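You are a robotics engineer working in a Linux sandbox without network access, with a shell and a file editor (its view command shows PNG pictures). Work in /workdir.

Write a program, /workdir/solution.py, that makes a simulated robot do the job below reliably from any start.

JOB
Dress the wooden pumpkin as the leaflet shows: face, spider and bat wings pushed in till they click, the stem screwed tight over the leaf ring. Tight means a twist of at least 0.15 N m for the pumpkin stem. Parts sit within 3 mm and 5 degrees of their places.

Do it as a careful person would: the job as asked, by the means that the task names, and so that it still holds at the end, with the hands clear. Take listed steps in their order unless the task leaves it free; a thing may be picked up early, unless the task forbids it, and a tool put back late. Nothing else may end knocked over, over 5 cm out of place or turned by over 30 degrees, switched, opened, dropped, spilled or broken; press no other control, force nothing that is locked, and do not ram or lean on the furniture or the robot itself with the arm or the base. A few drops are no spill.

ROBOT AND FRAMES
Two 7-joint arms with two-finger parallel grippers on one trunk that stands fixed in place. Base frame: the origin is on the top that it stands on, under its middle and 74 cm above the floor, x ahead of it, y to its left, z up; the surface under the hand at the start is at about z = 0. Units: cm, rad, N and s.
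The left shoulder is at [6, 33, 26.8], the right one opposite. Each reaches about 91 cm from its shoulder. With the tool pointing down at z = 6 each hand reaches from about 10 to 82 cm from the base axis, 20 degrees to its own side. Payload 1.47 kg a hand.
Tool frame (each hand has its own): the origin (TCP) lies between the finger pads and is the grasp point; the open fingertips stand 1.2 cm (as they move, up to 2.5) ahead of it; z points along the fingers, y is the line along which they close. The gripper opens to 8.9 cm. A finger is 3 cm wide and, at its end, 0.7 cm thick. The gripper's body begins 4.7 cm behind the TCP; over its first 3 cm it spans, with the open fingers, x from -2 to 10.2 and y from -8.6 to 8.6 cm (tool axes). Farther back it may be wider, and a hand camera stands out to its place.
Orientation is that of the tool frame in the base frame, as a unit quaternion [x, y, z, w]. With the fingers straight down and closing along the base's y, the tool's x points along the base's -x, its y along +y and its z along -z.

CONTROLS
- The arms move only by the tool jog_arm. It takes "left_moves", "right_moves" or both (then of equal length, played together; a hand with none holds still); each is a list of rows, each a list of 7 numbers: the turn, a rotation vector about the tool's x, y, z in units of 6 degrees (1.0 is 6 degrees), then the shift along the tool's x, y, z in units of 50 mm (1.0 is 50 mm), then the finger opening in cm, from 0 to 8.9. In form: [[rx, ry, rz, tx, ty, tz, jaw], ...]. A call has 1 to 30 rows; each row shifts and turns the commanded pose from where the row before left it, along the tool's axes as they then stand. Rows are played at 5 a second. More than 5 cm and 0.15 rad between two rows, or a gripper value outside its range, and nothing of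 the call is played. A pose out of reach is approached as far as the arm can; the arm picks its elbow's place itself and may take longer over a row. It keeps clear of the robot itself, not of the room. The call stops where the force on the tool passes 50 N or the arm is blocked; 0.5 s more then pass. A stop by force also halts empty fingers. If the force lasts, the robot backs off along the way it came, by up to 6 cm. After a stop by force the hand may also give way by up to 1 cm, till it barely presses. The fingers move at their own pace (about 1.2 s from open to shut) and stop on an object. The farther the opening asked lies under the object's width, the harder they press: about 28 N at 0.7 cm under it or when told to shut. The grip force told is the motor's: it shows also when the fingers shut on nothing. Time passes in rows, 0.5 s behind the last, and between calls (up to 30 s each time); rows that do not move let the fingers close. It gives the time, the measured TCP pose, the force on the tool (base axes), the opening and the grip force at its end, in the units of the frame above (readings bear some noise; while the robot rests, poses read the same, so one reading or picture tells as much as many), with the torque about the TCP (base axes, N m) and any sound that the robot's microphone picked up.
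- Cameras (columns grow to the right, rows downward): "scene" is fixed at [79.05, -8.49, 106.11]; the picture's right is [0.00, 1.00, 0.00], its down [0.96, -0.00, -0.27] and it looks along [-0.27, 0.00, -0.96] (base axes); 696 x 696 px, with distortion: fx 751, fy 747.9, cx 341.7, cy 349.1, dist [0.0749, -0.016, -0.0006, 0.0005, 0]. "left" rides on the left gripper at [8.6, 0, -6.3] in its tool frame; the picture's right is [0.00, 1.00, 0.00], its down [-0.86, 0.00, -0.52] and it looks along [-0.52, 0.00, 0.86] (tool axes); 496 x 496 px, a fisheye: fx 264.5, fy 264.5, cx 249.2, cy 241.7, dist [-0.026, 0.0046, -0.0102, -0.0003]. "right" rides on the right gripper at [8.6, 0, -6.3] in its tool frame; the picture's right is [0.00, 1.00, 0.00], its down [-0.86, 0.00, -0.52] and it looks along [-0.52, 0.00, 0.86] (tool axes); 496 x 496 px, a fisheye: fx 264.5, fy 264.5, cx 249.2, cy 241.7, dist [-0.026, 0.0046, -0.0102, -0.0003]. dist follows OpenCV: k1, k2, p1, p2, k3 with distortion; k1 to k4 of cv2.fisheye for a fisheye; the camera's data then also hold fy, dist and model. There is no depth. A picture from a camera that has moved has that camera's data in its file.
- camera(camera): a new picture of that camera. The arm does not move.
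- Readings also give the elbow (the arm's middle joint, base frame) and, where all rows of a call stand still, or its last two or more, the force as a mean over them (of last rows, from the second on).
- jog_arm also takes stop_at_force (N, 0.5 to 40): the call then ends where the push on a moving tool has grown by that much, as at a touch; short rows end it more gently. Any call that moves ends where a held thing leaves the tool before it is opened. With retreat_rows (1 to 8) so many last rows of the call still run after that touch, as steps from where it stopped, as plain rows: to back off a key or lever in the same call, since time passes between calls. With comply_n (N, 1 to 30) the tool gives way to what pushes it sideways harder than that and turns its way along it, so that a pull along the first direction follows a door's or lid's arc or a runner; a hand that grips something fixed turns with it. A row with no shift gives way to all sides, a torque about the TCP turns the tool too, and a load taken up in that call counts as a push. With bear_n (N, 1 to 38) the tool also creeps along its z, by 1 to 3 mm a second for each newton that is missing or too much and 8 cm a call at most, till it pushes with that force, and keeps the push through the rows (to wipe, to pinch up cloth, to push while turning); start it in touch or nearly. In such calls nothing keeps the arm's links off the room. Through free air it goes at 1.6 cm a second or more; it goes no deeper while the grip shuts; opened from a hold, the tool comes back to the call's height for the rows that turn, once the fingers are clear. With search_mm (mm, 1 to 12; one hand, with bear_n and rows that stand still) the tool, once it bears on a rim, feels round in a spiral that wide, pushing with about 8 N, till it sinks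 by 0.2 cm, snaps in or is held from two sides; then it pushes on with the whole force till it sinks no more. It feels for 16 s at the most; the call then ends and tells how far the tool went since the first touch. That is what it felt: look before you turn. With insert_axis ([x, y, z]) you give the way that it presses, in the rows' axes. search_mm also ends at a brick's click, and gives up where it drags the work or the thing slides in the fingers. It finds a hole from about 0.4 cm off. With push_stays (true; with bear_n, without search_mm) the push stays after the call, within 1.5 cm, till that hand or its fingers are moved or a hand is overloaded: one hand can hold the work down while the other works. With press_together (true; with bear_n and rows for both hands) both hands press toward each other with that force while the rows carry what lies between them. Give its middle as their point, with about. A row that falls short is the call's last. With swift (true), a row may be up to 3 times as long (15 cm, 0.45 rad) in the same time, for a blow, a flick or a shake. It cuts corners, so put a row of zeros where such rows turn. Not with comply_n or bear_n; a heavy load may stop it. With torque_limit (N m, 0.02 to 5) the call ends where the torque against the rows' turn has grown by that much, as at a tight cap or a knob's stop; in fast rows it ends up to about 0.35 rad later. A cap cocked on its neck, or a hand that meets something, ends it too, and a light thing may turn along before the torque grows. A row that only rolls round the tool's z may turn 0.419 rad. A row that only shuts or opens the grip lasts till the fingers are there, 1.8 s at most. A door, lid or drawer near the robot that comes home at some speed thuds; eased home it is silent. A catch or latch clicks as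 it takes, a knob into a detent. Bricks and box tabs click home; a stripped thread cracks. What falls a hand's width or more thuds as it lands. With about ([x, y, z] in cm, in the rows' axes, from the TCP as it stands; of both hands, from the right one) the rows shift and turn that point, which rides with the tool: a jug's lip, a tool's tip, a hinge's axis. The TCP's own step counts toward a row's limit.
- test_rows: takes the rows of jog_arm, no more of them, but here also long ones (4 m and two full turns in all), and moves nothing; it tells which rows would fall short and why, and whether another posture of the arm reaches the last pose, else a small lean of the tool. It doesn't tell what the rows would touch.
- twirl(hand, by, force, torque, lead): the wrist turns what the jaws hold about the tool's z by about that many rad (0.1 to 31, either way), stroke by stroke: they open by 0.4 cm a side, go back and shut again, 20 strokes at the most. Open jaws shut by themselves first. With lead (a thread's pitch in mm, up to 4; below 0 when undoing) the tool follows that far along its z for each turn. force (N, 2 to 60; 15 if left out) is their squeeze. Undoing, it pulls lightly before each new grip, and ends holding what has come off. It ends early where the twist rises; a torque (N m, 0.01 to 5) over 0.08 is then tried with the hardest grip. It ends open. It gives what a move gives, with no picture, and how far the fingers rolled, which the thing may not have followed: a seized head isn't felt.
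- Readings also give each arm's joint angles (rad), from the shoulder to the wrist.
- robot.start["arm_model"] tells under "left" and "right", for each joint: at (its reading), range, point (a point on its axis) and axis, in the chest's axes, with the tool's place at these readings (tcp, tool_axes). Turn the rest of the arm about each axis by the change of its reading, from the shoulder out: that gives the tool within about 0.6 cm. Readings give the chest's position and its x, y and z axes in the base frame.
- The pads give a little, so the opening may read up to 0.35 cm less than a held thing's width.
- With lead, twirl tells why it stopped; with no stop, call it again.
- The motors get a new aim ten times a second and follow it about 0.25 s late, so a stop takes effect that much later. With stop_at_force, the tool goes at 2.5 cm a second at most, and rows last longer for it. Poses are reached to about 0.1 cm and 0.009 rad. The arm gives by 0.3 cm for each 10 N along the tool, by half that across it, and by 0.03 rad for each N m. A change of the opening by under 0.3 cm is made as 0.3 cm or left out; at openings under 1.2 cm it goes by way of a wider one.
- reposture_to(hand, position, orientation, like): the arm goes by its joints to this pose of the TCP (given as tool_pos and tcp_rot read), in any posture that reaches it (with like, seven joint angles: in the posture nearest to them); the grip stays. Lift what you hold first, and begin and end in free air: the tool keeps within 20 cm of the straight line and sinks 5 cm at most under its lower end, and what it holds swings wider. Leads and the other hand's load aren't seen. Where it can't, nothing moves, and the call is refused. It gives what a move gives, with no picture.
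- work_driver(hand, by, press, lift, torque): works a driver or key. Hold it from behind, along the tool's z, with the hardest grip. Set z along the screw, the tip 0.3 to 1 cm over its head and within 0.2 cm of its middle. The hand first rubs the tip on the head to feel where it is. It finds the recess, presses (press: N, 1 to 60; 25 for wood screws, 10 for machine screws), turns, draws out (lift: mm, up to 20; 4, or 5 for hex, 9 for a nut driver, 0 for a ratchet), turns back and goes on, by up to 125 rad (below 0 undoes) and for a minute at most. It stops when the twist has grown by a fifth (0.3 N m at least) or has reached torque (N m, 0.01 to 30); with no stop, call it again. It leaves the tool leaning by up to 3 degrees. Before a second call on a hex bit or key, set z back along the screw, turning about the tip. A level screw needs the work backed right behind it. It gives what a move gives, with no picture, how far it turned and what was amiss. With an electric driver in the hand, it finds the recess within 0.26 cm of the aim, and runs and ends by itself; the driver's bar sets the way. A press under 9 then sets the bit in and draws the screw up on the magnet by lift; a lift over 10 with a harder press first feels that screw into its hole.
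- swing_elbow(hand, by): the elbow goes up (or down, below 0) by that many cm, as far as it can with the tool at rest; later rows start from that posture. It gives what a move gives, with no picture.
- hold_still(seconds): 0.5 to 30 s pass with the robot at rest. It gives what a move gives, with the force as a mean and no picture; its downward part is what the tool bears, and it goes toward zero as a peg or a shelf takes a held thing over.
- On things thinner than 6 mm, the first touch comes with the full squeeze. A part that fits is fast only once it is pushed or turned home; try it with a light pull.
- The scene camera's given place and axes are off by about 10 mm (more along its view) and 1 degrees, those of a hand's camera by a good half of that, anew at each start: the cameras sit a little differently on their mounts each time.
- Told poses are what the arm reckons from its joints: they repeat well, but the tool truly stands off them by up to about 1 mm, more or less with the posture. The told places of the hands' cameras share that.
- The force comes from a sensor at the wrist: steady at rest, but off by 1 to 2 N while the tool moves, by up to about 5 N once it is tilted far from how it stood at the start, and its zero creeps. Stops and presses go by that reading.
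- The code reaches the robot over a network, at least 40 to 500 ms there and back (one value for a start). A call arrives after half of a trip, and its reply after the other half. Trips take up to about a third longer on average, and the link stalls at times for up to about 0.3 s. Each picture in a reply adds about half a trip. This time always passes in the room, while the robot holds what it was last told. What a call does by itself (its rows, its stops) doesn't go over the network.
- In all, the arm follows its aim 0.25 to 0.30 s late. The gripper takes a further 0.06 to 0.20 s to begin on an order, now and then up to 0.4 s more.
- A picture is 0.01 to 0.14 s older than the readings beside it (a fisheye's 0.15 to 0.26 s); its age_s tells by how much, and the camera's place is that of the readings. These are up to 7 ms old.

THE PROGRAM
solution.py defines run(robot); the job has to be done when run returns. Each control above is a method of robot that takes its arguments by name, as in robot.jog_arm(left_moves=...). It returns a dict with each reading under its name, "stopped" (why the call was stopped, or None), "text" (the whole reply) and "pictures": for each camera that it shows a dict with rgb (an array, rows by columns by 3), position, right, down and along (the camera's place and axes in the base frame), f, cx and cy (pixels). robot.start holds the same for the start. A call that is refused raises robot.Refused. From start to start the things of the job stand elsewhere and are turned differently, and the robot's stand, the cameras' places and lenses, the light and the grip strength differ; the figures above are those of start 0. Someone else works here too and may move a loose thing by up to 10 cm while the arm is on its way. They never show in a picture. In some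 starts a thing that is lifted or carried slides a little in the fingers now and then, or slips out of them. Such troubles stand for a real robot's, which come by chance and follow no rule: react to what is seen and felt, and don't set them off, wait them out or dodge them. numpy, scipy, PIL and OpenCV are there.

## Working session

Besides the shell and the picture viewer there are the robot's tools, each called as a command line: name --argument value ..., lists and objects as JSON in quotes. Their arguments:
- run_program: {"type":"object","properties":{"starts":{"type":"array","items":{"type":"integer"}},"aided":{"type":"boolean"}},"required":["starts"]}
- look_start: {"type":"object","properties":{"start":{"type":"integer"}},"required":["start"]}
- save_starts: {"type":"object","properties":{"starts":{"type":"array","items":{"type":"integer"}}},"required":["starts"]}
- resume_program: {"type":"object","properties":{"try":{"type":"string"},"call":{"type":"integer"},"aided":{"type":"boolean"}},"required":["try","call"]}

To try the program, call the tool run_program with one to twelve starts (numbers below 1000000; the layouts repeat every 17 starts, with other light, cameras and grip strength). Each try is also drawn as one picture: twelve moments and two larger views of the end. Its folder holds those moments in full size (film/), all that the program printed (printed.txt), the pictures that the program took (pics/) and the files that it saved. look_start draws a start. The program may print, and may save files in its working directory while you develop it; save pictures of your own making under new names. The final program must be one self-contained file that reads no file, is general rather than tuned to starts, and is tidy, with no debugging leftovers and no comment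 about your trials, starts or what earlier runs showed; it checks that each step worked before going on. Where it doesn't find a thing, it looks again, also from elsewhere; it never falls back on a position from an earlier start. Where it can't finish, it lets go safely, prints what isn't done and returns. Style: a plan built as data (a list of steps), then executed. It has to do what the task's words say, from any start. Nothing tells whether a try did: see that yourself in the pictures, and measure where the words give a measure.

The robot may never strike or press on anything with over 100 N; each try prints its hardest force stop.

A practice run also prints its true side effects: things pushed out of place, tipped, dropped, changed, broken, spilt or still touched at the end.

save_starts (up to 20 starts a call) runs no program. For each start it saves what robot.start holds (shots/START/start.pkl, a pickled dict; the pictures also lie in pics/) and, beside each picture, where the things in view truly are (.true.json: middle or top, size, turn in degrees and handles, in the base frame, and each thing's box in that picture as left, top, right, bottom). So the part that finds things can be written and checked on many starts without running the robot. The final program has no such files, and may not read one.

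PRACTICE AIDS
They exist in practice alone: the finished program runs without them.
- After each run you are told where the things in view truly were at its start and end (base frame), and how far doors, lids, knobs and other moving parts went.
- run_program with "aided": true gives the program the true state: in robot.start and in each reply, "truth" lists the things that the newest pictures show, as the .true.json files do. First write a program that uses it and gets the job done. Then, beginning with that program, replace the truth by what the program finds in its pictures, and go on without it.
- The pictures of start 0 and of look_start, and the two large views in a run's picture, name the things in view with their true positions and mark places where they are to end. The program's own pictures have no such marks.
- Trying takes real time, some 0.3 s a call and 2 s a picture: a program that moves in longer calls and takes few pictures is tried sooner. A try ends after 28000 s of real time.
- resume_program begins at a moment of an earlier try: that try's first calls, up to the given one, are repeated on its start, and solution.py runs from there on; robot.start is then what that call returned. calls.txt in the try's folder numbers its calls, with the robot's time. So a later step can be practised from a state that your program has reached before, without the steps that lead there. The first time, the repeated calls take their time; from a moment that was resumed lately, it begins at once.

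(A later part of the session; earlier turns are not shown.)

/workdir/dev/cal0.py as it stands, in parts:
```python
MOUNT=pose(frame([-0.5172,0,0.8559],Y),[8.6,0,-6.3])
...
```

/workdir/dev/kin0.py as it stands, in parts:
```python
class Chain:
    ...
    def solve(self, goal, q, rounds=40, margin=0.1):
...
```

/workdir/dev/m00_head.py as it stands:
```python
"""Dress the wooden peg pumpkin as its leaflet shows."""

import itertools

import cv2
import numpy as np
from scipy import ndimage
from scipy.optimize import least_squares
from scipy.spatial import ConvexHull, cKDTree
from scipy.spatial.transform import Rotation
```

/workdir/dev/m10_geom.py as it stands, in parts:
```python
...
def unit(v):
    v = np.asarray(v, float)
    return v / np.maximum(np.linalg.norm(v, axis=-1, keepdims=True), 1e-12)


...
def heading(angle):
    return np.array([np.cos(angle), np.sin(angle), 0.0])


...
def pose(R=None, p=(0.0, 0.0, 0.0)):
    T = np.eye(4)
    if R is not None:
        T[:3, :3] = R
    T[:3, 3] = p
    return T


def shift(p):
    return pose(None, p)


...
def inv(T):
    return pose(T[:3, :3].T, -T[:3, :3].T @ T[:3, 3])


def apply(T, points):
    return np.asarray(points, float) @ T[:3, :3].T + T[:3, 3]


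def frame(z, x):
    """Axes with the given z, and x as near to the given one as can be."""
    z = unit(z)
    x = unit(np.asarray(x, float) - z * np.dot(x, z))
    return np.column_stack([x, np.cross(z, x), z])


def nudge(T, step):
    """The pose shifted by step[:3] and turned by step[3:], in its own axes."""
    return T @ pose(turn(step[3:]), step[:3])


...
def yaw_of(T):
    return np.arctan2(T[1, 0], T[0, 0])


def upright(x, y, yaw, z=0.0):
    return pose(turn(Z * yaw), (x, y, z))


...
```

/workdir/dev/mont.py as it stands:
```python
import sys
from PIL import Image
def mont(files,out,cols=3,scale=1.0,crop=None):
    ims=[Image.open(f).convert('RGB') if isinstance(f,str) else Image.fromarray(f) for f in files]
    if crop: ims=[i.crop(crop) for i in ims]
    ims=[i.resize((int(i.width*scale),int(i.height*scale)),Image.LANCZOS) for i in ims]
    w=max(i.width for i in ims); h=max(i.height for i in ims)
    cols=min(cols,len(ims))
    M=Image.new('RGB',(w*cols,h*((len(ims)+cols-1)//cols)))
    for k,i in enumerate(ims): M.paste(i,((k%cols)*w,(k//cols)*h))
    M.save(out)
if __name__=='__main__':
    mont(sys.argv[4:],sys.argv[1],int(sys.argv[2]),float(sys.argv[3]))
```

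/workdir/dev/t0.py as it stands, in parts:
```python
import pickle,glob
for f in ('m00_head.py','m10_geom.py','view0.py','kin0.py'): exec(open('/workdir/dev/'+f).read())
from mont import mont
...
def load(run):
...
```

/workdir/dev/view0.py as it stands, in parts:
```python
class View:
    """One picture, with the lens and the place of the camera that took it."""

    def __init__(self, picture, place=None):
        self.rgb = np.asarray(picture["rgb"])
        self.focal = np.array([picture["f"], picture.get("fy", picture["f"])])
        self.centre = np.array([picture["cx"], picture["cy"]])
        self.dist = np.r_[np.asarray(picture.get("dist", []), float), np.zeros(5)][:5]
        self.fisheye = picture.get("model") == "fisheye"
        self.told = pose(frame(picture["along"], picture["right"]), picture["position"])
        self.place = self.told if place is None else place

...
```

View /workdir/v/a.png

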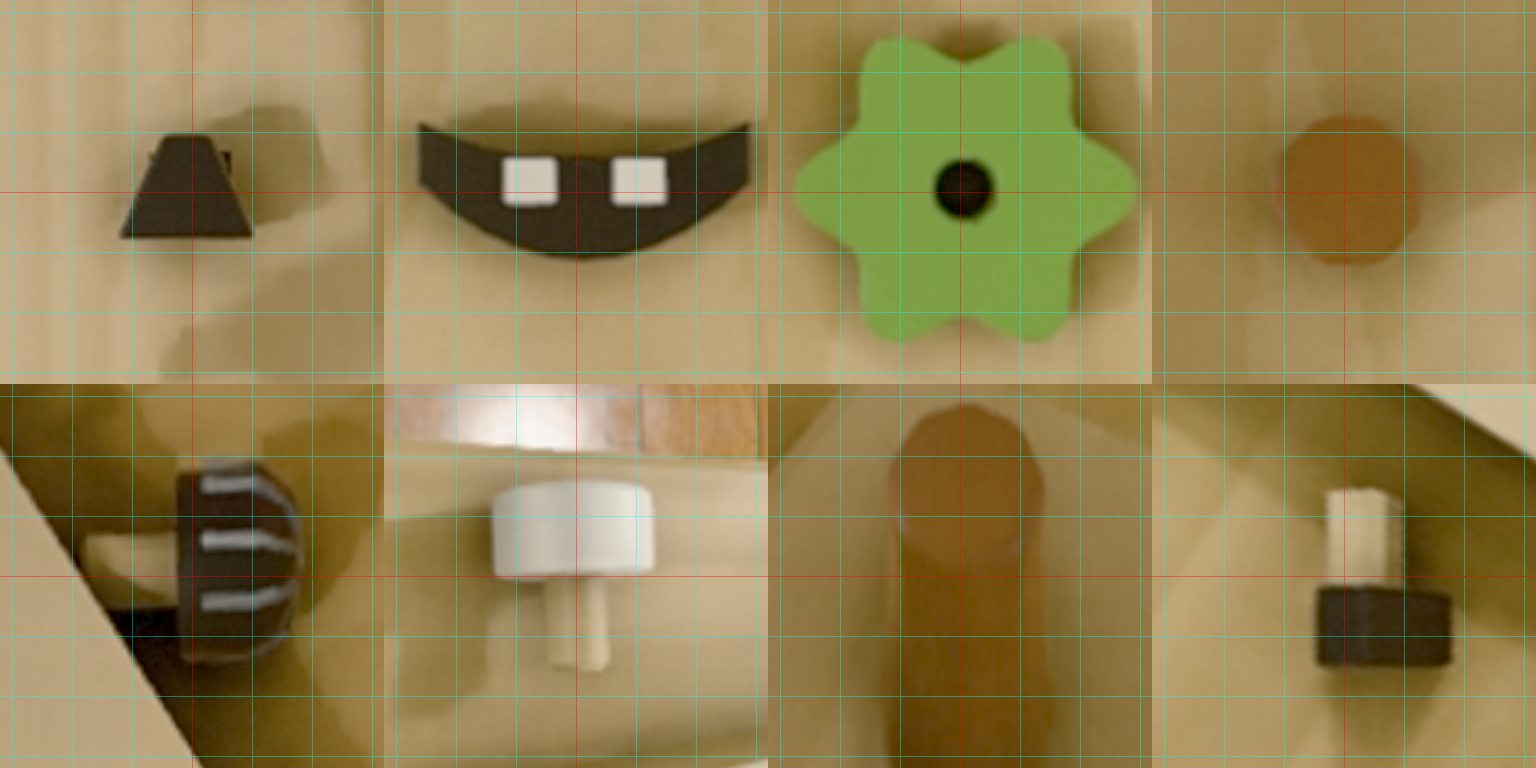

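```bash
cd /workdir/dev && cat > m20_shapes.py <<'EOF'
# ---------------------------------------------------------------- shapes

AIR, DARK, WHITE, PEG, ORANGE, HOLE, PURPLE, GREEN, BROWN, WOOD, PAPER, UNKNOWN = range(12)


class Shape:
    """A solid made of convex pieces, each given as (material, points)."""

    def __init__(self, pieces, spacing=0.14):
        self.pieces = [(material, np.asarray(points, float)) for material, points in pieces]
        self.materials = np.array([material for material, _ in pieces])
        self.hulls = [ConvexHull(points) for _, points in self.pieces]
        planes = [np.unique(hull.equations.round(7), axis=0) for hull in self.hulls]
        self.planes = np.vstack(planes)
        self.starts = np.cumsum([0] + [len(p) for p in planes[:-1]])
        self.corners = np.vstack([hull.points[hull.vertices] for hull in self.hulls])
        self.middle = (self.corners.min(0) + self.corners.max(0)) / 2
        self.radius = np.linalg.norm(self.corners - self.middle, axis=1).max()
        self.spacing = spacing

    @functools.cached_property
    def edges(self):
        """Dots along all edges: place, direction, the two faces' normals, material, length."""
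        rows = []
        for material, hull in zip(self.materials, self.hulls):
            for face, k in np.argwhere(hull.neighbors > np.arange(len(hull.neighbors))[:, None]):
                n1, n2 = hull.equations[[face, hull.neighbors[face, k]], :3]
                if n1 @ n2 < 0.99999:
                    a, b = hull.points[np.delete(hull.simplices[face], k)]
                    length = np.linalg.norm(b - a)
                    count = max(1, round(length / self.spacing))
                    rest = [*unit(b - a), *n1, *n2, material, length / count]
                    rows += [[*(a + (b - a) * (i + 0.5) / count), *rest] for i in range(count)]
        rows = np.array(rows)
        return (*np.split(rows[:, :12], 4, axis=1), rows[:, 12].astype(int), rows[:, 13])

    @functools.cached_property
    def skin(self):
        """Points spread over the surface."""
        step, points = 2 * self.spacing, []
        for hull in self.hulls:
            for a, b, c in hull.points[hull.simplices]:
                n = int(max(np.linalg.norm([a - b, b - c, c - a], axis=1)) / step * 1.5) + 1
                i, j = np.triu_indices(n + 1)
                points.append(a + np.outer(i, b - a) / n + np.outer(n - j, c - a) / n)
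        points = np.vstack([self.edges[0], *points])
        first = np.unique(np.round(points / step), axis=0, return_index=True)[1]
        return np.vstack([np.unique(self.corners, axis=0), points[first]])

    def distance(self, points):
        """A lower bound of each point's distance from the solid; below zero inside it."""
        heights = points @ self.planes[:, :3].T + self.planes[:, 3]
        return np.maximum.reduceat(heights, self.starts, axis=-1).min(-1)

    def cast(self, eye, rays):
        """How far each ray goes until it meets the solid, and the material that it meets."""
        depth, material = np.full(len(rays), np.inf), np.full(len(rays), AIR)
        near = np.linalg.norm(np.cross(self.middle - eye, rays), axis=1) < self.radius
        if near.any():
            slope = rays[near] @ self.planes[:, :3].T + 1e-12
            t = -(self.planes[:, :3] @ eye + self.planes[:, 3]) / slope
            enter = np.maximum.reduceat(np.where(slope < 0, t, 0.0), self.starts, axis=1)
            leave = np.minimum.reduceat(np.where(slope > 0, t, np.inf), self.starts, axis=1)
            enter[enter >= leave] = np.inf
            depth[near] = enter.min(1)
            material[near] = np.where(np.isfinite(depth[near]), self.materials[enter.argmin(1)], AIR)
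        return depth, material


def box(x, y, z):
    return np.array(list(itertools.product(x, y, z)), float)


def prism(outline, low, high):
    return np.array([(x, y, z) for x, y in outline for z in (low, high)], float)


def lathe(profile, sides=24, phase=0.0):
    angles = phase + np.arange(sides) * 2 * np.pi / sides
    return np.array([r * heading(a) + z * Z for r, z in profile for a in angles])


def oblong(half_x, half_y):
    return [(x, y) for x in (-half_x, half_x) for y in (-half_y, half_y)]


def disc(radius):
    return lathe([(radius, 0.0)], 20)[:, :2]
EOF
cat > m30_view.py <<'EOF'
# ---------------------------------------------------------------- pictures


def ramp(value, zero, one):
    return np.clip((value - zero) / (one - zero), 0.0, 1.0)


def likeness(material, colour):
    """How well colours (scaled so that the table's green is 1) match a material, from 0 to 1."""
    red, green, blue = np.moveaxis(colour + 0.04, -1, 0)
    warm, cold = np.log(red / green), np.log(blue / green)
    if material == DARK:
        black = ramp(red - blue, 0.27, 0.13) * ramp(green, 0.5, 0.35)
        grey = ramp(cold - warm, -0.42, -0.22) * ramp(green, 1.1, 0.7)
        return np.maximum(black, grey) * ramp(cold, 0.4, 0.2) * ramp(green - red, 0.12, 0.05)
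    if material in (WHITE, PAPER):
        return ramp(cold - warm, -0.58, -0.34) * ramp(green, 0.4, 0.7) * ramp(np.abs(warm - 0.08), 0.24, 0.14)
    if material in (PEG, WOOD):
        return ramp(cold - warm, -0.25, -0.5) * ramp(red - blue, 0.08, 0.2) * ramp(np.abs(warm - 0.28), 0.33, 0.2)
    if material == ORANGE:
        return ramp(warm, 0.38, 0.55) * ramp(cold, 0.0, -0.3) * ramp(red, 0.3, 0.5)
    if material == HOLE:
        return np.maximum(ramp(warm, 0.45, 0.25), ramp(red, 0.55, 0.35))
    if material == PURPLE:
        return ramp(cold, -0.1, 0.25) * ramp(warm, 0.1, 0.25)
    if material == GREEN:
        return ramp(warm, 0.1, -0.15) * ramp(cold, -0.2, -0.45)
    if material == BROWN:
        return ramp(warm - 0.25 * green, 0.22, 0.36) * ramp(cold, -0.2, -0.5) * ramp(red, 1.35, 1.1)
    return np.ones_like(red)


class View:
    """One picture, with the lens and the place of the camera that took it."""

    def __init__(self, picture):
        self.rgb = np.asarray(picture["rgb"])
        self.focal = np.array([picture["f"], picture.get("fy", picture["f"])])
        self.centre = np.array([picture["cx"], picture["cy"]])
        self.dist = np.r_[np.asarray(picture.get("dist", []), float), np.zeros(5)][:5]
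        self.fisheye = picture.get("model") == "fisheye"
        self.told = pose(frame(picture["along"], picture["right"]), picture["position"])
        self.place = self.told
        self.covers = []
        self.slack = 0.03

    @property
    def eye(self):
        return self.place[:3, 3]

    def bend(self, theta):
        t2, k = theta * theta, self.dist
        return theta * (1 + t2 * (k[0] + t2 * (k[1] + t2 * (k[2] + t2 * k[3]))))

    def local_pixels(self, p):
        if self.fisheye:
            r = np.maximum(np.hypot(p[..., 0], p[..., 1]), 1e-9)
            theta = np.arctan2(r, p[..., 2])
            edge = np.minimum(theta, 1.3)
            flat = p[..., :2] * ((self.bend(edge) + theta - edge) / r)[..., None]
        else:
            x, y = np.moveaxis(np.clip(p[..., :2] / np.maximum(p[..., 2:], 1e-6), -1.2, 1.2), -1, 0)
            k1, k2, p1, p2, k3 = self.dist
            r2 = x * x + y * y
            gain = 1 + r2 * (k1 + r2 * (k2 + r2 * k3))
            flat = np.stack([x * gain + 2 * p1 * x * y + p2 * (r2 + 2 * x * x),
                             y * gain + p1 * (r2 + 2 * y * y) + 2 * p2 * x * y], -1)
        return flat * self.focal + self.centre

    def pixels(self, points):
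        return self.local_pixels((points - self.eye) @ self.place[:3, :3])

    def local_rays(self, pixels):
        pixels = np.asarray(pixels, float)
        flat = (pixels - self.centre) / self.focal
        if self.fisheye:
            r = np.maximum(np.linalg.norm(flat, axis=-1, keepdims=True), 1e-9)
            table = np.linspace(0, 1.3, 600)
            theta = np.interp(r, self.bend(table), table)
            return np.concatenate([flat / r * np.sin(theta), np.cos(theta)], -1)
        ray = np.concatenate([flat, np.ones_like(flat[..., :1])], -1)
        for _ in range(6):
            ray[..., :2] += (pixels - self.local_pixels(ray)) / self.focal
        return unit(ray)

    def rays(self, pixels):
        return self.local_rays(pixels) @ self.place[:3, :3].T

    def on_level(self, pixels, height):
        rays = self.rays(pixels)
        return self.eye + rays * (height - self.eye[2]) / np.minimum(rays[..., 2:], -1e-3)

    def frames(self, pixels, border=4):
        inside = ((pixels > border) & (pixels < np.array(self.rgb.shape[1::-1]) - 1 - border)).all(-1)
        if self.fisheye:
            inside &= np.linalg.norm(pixels - self.centre, axis=-1) < self.focal[0] - border
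        return inside

    def shows(self, points, covers=()):
        """Which points lie in the picture with nothing in front of them."""
        seen = self.frames(self.pixels(points))
        to = points[seen] - self.eye
        depth = first_hit([*self.covers, *covers], self.eye, unit(to))[0]
        seen[seen] = depth > np.linalg.norm(to, axis=1) - 0.3
        return seen

    @functools.cached_property
    def colours(self):
        """The picture with the light's strength and cast taken out, going by the table's wood."""
        image = cv2.GaussianBlur(self.rgb.astype(np.float32), (0, 0), 0.6)
        pixels = self.pixels(box(np.arange(25, 70, 1.5), np.arange(-55, 55, 1.5), [0]))
        pixels = pixels[self.frames(pixels)].astype(int)
        dots = np.vstack([image[pixels[:, 1], pixels[:, 0]], image[::24, ::24].reshape(-1, 3)]) + 1
        warm, cold = np.log(dots[:, 0] / dots[:, 1]), np.log(dots[:, 2] / dots[:, 1])
        wooden = (np.abs(warm - 0.27) < 0.2) & (cold < -0.25) & (cold > -1.0) & (dots[:, 1] > 40)
        if wooden.sum() < 20:
            return image / 110
        cast = np.clip(np.median((warm + 0.35 * cold)[wooden]) - 0.085, -0.12, 0.12)
        return image / (np.median(dots[wooden, 1]) * np.exp([cast, 0, -cast / 2])).astype(np.float32)

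    def colour_at(self, pixels):
        flat = pixels.reshape(-1, pixels.shape[-2], 2).astype(np.float32)
        found = cv2.remap(self.colours, flat, None, cv2.INTER_LINEAR, borderMode=cv2.BORDER_REPLICATE)
        return found.reshape(*pixels.shape[:-1], 3)


def first_hit(solids, eye, rays):
    """Depth and material of what each ray meets first among (shape, pose) pairs."""
    depth, material = np.full(len(rays), np.inf), np.full(len(rays), AIR)
    for shape, T in solids:
        d, m = shape.cast((eye - T[:3, 3]) @ T[:3, :3], rays @ T[:3, :3])
        material = np.where(d < depth, m, material)
        depth = np.minimum(d, depth)
    return depth, material


# ---------------------------------------------------------------- fitting outlines

Outline = collections.namedtuple("Outline", "points outward inner outer weight")
Fit = collections.namedtuple("Fit", "pose support length doubt")


def outline(shape, T, view, covers=(), skip=()):
    """The visible borders between materials of a placed shape, in the shape's own axes."""
    points, along, n1, n2, inner, length = shape.edges
    eye = apply(inv(T), view.eye)
    to = points - eye
    keep = ((to * n1).sum(1) * (to * n2).sum(1) < 0) & ~np.isin(inner, (UNKNOWN, *skip))
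    keep[keep] = view.frames(view.pixels(apply(T, points[keep])), 8)
    points, inner, depth = points[keep], inner[keep], np.linalg.norm(to[keep], axis=1)
    rays = unit(to[keep])
    across = np.cross(rays, along[keep])
    outward = unit(across) * np.sign((across * (n1 + n2)[keep]).sum(1, keepdims=True))
    weight = length[keep] * np.linalg.norm(across, axis=1) / depth * view.focal[0]
    probes = unit(np.vstack([rays + outward * k / view.focal[0] for k in (0.02, 2.0, -2.0)]))
    own_depth, own = (a.reshape(3, -1) for a in shape.cast(eye, probes))
    far_depth, far = (a.reshape(3, -1) for a in first_hit([*view.covers, *covers], view.eye, probes @ T[:3, :3].T))
    hidden = (own_depth[0] < depth - 0.05) | (far_depth < depth - 0.25).any(0)
    outer = np.where(own[:2] == AIR, far[:2], own[:2])
    keep = ~hidden & (own[2] == inner) & (outer[0] == outer[1]) & (outer[1] != inner) & (outer[1] != UNKNOWN)
    return Outline(points[keep], outward[keep], inner[keep], outer[1][keep], weight[keep])


def find_edges(line, T, view, reach):
    """Seek each border point across its border: normal, pixel found, how far off, and trust."""
    at = view.pixels(apply(T, line.points))
    normal = unit(view.pixels(apply(T, line.points + 0.01 * line.outward)) - at)
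    steps = np.arange(-reach - 3, reach + 3.1, 0.5)
    colour = view.colour_at(at[:, None] + steps[:, None] * normal[:, None])
    inside, outside = np.ones(colour.shape[:2]), np.ones(colour.shape[:2])
    for inner, outer in set(zip(line.inner, line.outer)):
        rows = (line.inner == inner) & (line.outer == outer)
        inside[rows] = likeness(inner, colour[rows])
        if outer not in (AIR, WOOD, PEG):
            outside[rows] = likeness(outer, colour[rows])
        elif inner not in (PEG, WOOD):
            outside[rows] = 1 - inside[rows]
    tone = np.sqrt(colour + 0.25)
    contrast = np.linalg.norm(tone[:, 8:-4] - tone[:, 4:-8], axis=2)
    slope = np.linalg.norm(colour[:, 7:-5] - colour[:, 5:-7], axis=2)
    before, after = (ndimage.uniform_filter1d(a, 3, axis=1) for a in (inside, outside))
    quality = contrast / (contrast + 0.1) * (0.15 + before[:, 2:-10] * after[:, 10:-2]) / 1.15
    peak = (slope[:, 1:-1] >= slope[:, :-2]) & (slope[:, 1:-1] > slope[:, 2:])
    offsets = steps[6:-6]
    best = 1 + (peak * quality[:, 1:-1] * np.exp(-0.7 * (offsets[1:-1] / reach) ** 2)).argmax(1)
    rows = np.arange(len(best))
    a, b, c = (slope[rows, best + k] for k in (-1, 0, 1))
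    off = offsets[best] + 0.5 * np.clip((c - a) / np.maximum(2 * (2 * b - a - c), 1e-9), -0.5, 0.5)
    return normal, at + normal * off[:, None], off, ramp(quality[rows, best], 0.08, 0.4) * peak[rows, best - 1]


def fit_outline(shape, guess, views, spread, axes=None, covers=(), skip=(), reaches=(8, 5, 3, 2), centre=None):
    """Move a shape until its borders lie on the pictures' edges.

    spread holds how far it may shift along and turn about the given axes (the base's by default).
    """
    anchor = pose(axes, apply(guess, shape.middle if centre is None else centre))
    rest = inv(anchor) @ guess
    scale = np.r_[spread, np.repeat([view.slack for view in views], 3)]
    x, T = np.zeros(len(scale)), guess
    information = np.eye(len(x))
    support = length = 0.0
    for reach in reaches:
        found = []
        for i, view in enumerate(views):
            placed = shift((x * scale)[6 + 3 * i:9 + 3 * i]) @ T
            line = outline(shape, placed, view, covers, skip)
            if len(line.points):
                found.append((i, line, *find_edges(line, placed, view, reach)))
        if not found:
            return Fit(guess, 0.0, 0.0, np.array(spread))

        def misses(x):
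            step = x * scale
            moved = nudge(anchor, step[:6]) @ rest
            return np.concatenate([
                ((views[i].pixels(apply(moved, line.points) + step[6 + 3 * i:9 + 3 * i]) - pixel) * normal).sum(1)
                for i, line, normal, pixel, _, _ in found])

        lengths = np.concatenate([f[1].weight for f in found])
        trust = np.concatenate([f[5] for f in found])
        start, miss = x, misses(x)
        J = np.column_stack([(misses(x + 1e-3 * e) - miss) / 1e-3 for e in np.eye(len(x))])
        for tolerance in np.geomspace(reach, max(0.7, reach / 4), 5):
            weight = lengths * trust / (1 + ((miss + J @ (x - start)) / tolerance) ** 2) ** 2
            information = J.T @ (J * weight[:, None]) + np.eye(len(x))
            x = start - np.linalg.solve(information, J.T @ (weight * miss) + start)
        T = nudge(anchor, (x * scale)[:6]) @ rest
        length = lengths.sum()
        support = (lengths * trust * np.exp(-0.5 * ((miss + J @ (x - start)) / 0.9) ** 2)).sum() / length
    return Fit(T, support, length, np.sqrt(np.diag(np.linalg.inv(information)))[:6] * scale[:6])
EOF
sed -i 's/^import itertools/import collections\nimport functools\nimport itertools/' m00_head.py
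sed -i "s/'view0.py'/'m20_shapes.py','m30_view.py'/" t0.py
cat >> t0.py <<'EOF'
def show(v,items,size=300,covers=(),skip=(),half=None,centre=None):
    """items: list of (shape,T)"""
    s,T=items[0]; c=v.pixels(apply(T,s.middle if centre is None else centre))
    if half is None: half=1.25*s.radius/np.linalg.norm(apply(T,s.middle)-v.eye)*v.focal[0]
    k=size/2/half; A=np.array([[k,0,size/2-k*c[0]],[0,k,size/2-k*c[1]]])
    im=cv2.warpAffine((255*(v.rgb/255.)**.7).astype(np.uint8),A,(size,size),flags=cv2.INTER_CUBIC)
    for s,T in items:
        l=outline(s,T,v,covers,skip)
        if not len(l.points): continue
        n,px,off,tr=find_edges(l,T,v,3)
        for p,t,o in zip(v.pixels(apply(T,l.points)),tr,off):
            q=np.round(A@[*p,1]).astype(int)
            cv2.rectangle(im,tuple(q),tuple(q+[1,0]),(0,255,0) if t>.5 and abs(o)<1 else (255,0,0),-1)
    return im
def tune(build,p0,cases,steps,rounds=3,**kw):
    """cases: list of [views,T,spread]; fits shape parameters"""
    p=np.array(p0,float)
    for it in range(rounds):
        s=build(p); data=[]
        for c in cases:
            f=fit_outline(s,c[1],c[0],c[2],**kw); c[3:]=[f]
            for v in c[0]:
                l=outline(s,f.pose,v,(),kw.get('skip',()))
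                if len(l.points): data.append((c,v,f.pose,l,*find_edges(l,f.pose,v,4 if it<rounds-1 else 2)))
        S=[build(p+e*st) for e,st in zip(np.eye(len(p)),steps)]
        rows=[];r=[];w=[]; nv=len(data)
        for k,(c,v,T,l,n,px,off,tr) in enumerate(data):
            at=v.pixels(apply(T,l.points)); J=np.zeros((len(at),len(p)+6*len(cases)+3*nv))
            for j,s2 in enumerate(S):
                l2=outline(s2,T,v,(),kw.get('skip',()))
                if not len(l2.points): continue
                a2=v.pixels(apply(T,l2.points)); d,i=cKDTree(np.c_[a2,3*l2.outward]).query(np.c_[at,3*l.outward])
                J[:,j]=((a2[i]-at)*n).sum(1)*(d<4)
            A=pose(None,apply(T,s.middle)); ci=[id(x) for x in cases].index(id(c))
            for j in range(6): J[:,len(p)+6*ci+j]=((v.pixels(apply(nudge(A,1e-3*np.eye(6)[j]*c[2][j])@inv(A)@T,l.points))-at)*n).sum(1)/1e-3
            for j in range(3): J[:,len(p)+6*len(cases)+3*k+j]=((v.pixels(apply(T,l.points)+np.eye(3)[j]*v.slack)-at)*n).sum(1)
            rows.append(J); r.append(off); w.append(tr*l.weight)
        J=np.vstack(rows); r=np.concatenate(r); w0=np.concatenate(w); x=np.zeros(J.shape[1])
        P=np.diag(np.r_[np.full(len(p),0.01),np.ones(len(x)-len(p))])
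        for tol in (3,2,1,.7,.7):
            w=w0/(1+((r-J@x)/tol)**2)**2; H=J.T@(J*w[:,None])+P; x=np.linalg.solve(H,J.T@(w*r))
        p=p+x[:len(p)]*steps
    print('p',p,'\nsd',np.sqrt(np.diag(np.linalg.inv(H)))[:len(p)]*steps,'med %.2f'%np.median(np.abs(r-J@x)),[round(c[3].support,2) for c in cases])
    return p
EOF
cat > a8.py <<'EOF'
from t0 import *
V4=load('004'); V6=load('006'); C=pickle.load(open('c13.pkl','rb'))
for v in V6[:-1]: v.place=nudge(v.told,C[v.cam])
for v in V4: v.place=nudge(v.told,np.r_[.3,.04,.25,np.radians([-.26,-.24,-.6])])
def socket(az,el,r,z,x=0):
    az,el=np.radians([az,el]); n=heading(az)*np.cos(el)+Z*np.sin(el); R=frame(n,np.cross(Z,n))
    return pose(R,heading(az)*r+Z*z)@shift([x,0,0])
def build(p):
    fe,nr,nz,ex,ey,my,we,wr,wz,sa,se,sr,sz,hr,hs,mx,mh,st,sh,wx,wy=p
    N=socket(-90,fe,nr,nz); S=[(N,oblong(hs,hs)),(N@shift([ex,ey,0]),disc(hr)),(N@shift([-ex,ey,0]),disc(hr)),(N@shift([0,my,0]),oblong(mx,mh)),(socket(0,we,wr,wz),oblong(wx,wy)),(socket(180,we,wr,wz),oblong(wx,wy)),(socket(sa,se,sr,sz),disc(hr))]
    body=lathe([(8.8*np.cos(a),6.1+6.8*np.sin(a)) for a in np.linspace(-1.12,1.12,9)],20)
    for T in [s[0] for s in S]+[shift([0,0,12.2])]:
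        h=np.maximum((body-T[:3,3])@T[:3,2],0); body=body-h[:,None]*T[:3,2]
    return Shape([(ORANGE,body),(PEG,lathe([(st,12.1),(st,sh)]))]+[(HOLE,apply(T,prism(o,-.005,.01))) for T,o in S])
sp=[.2,.2,.01,.001,.001,.02]
cases=[[V4[:4]+V4[6:11],upright(45.7,.1,0),sp],[V6[2:7],upright(49.8,-.2,np.radians(-61)),sp]]
p0=[31.5,5.66,7.42,2.94,2.35,-2.95,30,7.3,8.6,42,55,5.75,10.5,.6,.55,1.0,.45,.48,14.2,.55,.55]
ims=[show(v,[(build(p0),c[1])],300,skip=(ORANGE,),half=95) for c in cases for v in c[0]]
mont(ims,'../v/a.png',5)
EOF
python3 a8.py
```

```text
(no output)
```

View /workdir/v/a.png

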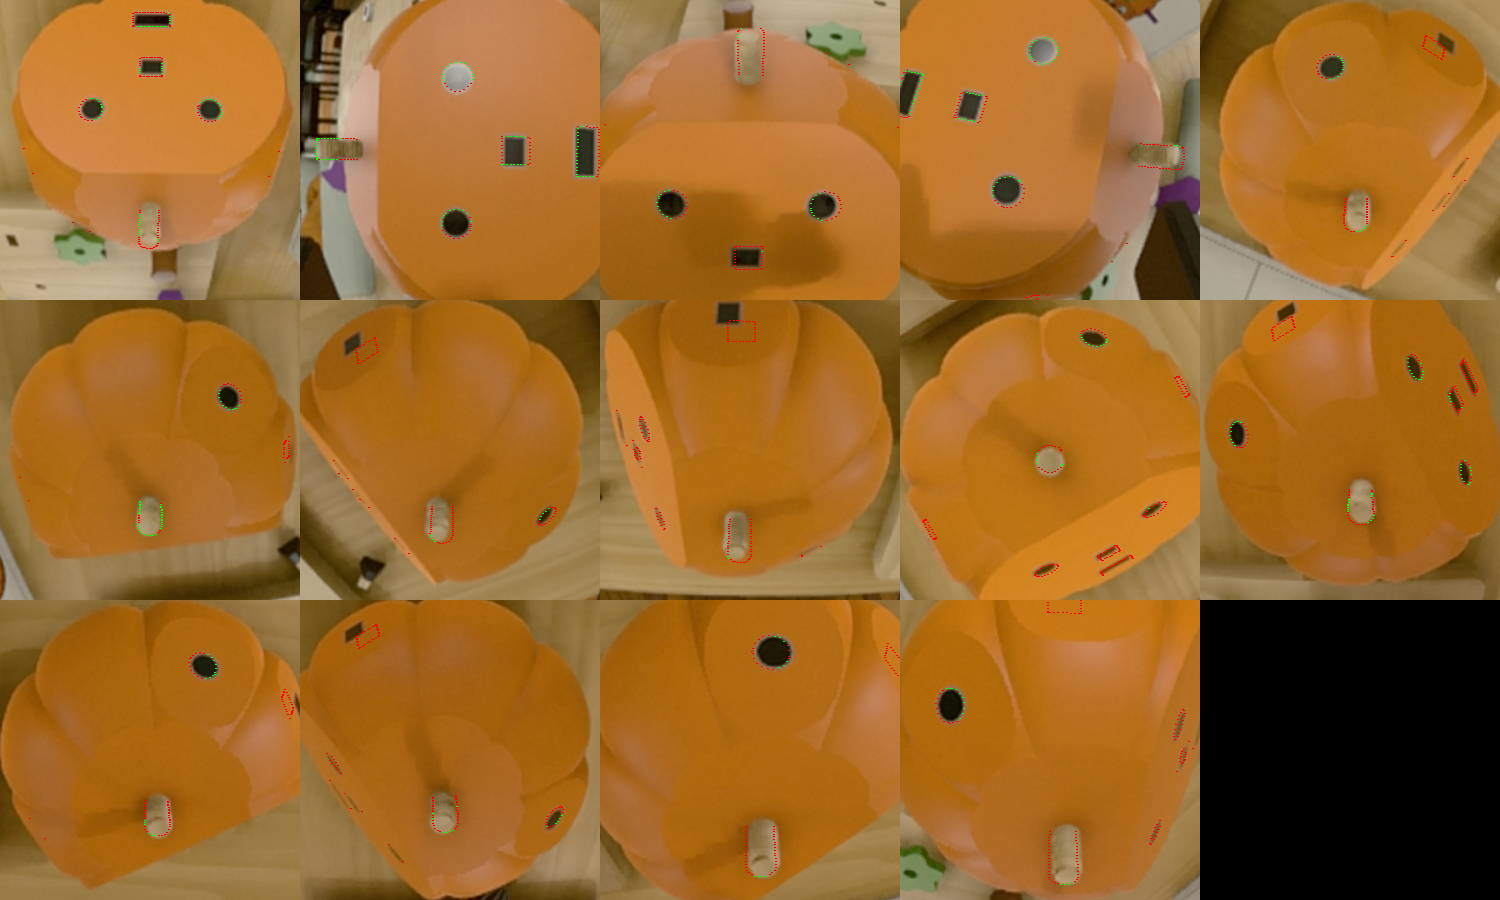

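```bash
cd /workdir/dev && python3 - <<'EOF'
s=open('a8.py').read()
s=s.replace("sh,wx,wy=p","sh,wx,wy,wa,wo=p").replace("socket(0,we,wr,wz)","socket(-wa,we,wr,wz,wo)").replace("socket(180,we,wr,wz)","socket(180+wa,we,wr,wz,-wo)")
s=s.replace("30,7.3,8.6,42,55,5.75,10.5,.6,.55,1.0,.45,.48,14.2,.55,.55]","30,7.5,7.8,42,55,5.75,10.5,.56,.5,.95,.4,.48,14.2,.5,.5,4,0]\nst=np.array([2,.03,.03,.03,.03,.03,5,.03,.03,.4,5,.03,.03]+[.03]*8+[.3,.03])\np0=tune(build,p0,cases,st,5,skip=(ORANGE,))\nprint([(c[3].pose[:3,3],np.degrees(yaw_of(c[3].pose))) for c in cases])")
open('a8.py','w').write(s)
EOF
time python3 a8.py
```

```text
p [31.988  5.599  7.32   2.901  2.475 -2.725 24.398  7.852  8.099 42.332 51.568  5.828 10.525  0.538  0.546  0.948  0.374  0.495 14.033  0.452  0.659 -0.26  -0.423] 
sd [0.342 0.016 0.028 0.007 0.014 0.018 1.603 0.013 0.045 0.094 1.115 0.009 0.025 0.003 0.008 0.009 0.006 0.003 0.018 0.008 0.029 1.063 0.145] med 0.20 [np.float64(0.71), np.float64(0.74)]
[(array([45.64 , -0.044, -0.017]), np.float64(-0.03082709599953419)), (array([49.718, -0.302,  0.014]), np.float64(-61.06528957122733))]
real	0m13.830s
user	0m24.989s
sys	0m0.220s
```

```bash
cd /workdir/dev && cat > a9.py <<'EOF'
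from t0 import *
V5=load('005'); V6=load('006'); C=pickle.load(open('c13.pkl','rb'))
def tip(w): return np.sqrt(5.5**2-(w/2-.9)**2)-3.0
def grip(w):
    t=tip(w); h=w/2; P=[]
    for s in (1,-1):
        corner=[(x*(1.2+.35*np.cos(a)),t-.35+.35*np.sin(a)) for x in(1,-1) for a in np.linspace(0,np.pi/2,4)]+[(1.55,t-4),(-1.55,t-4)]
        P.append((DARK,[(x,s*y,z) for x,z in corner for y in (h,h+.62)]))
        P.append((DARK,box((-.8,.8),(s*h,s*(h+1.25)),(t-4.3,t-.85))))
    P.append((WHITE,np.vstack([box((-2,2),(-4,4),(-4.7,)),box((-2.2,2.2),(-5,5),(-5.6,))])))
    return Shape(P)
ims=[]
for v,c in ((V6[7],C['right']),(V6[13],C['right']),(V6[16],C['left']),(V5[11],np.r_[.3,.04,.25,np.radians([-.26,-.24,-.6])])):
    v.place=nudge(MOUNT,c)
    ims.append(show(v,[(grip(v.last[v.cam+'_grip_width']),np.eye(4))],880,half=220,centre=np.array([0,0,-1.]))[200:700])
mont(ims,'../v/a.png',2)
EOF
python3 a9.py
```

```text
(no output)
```

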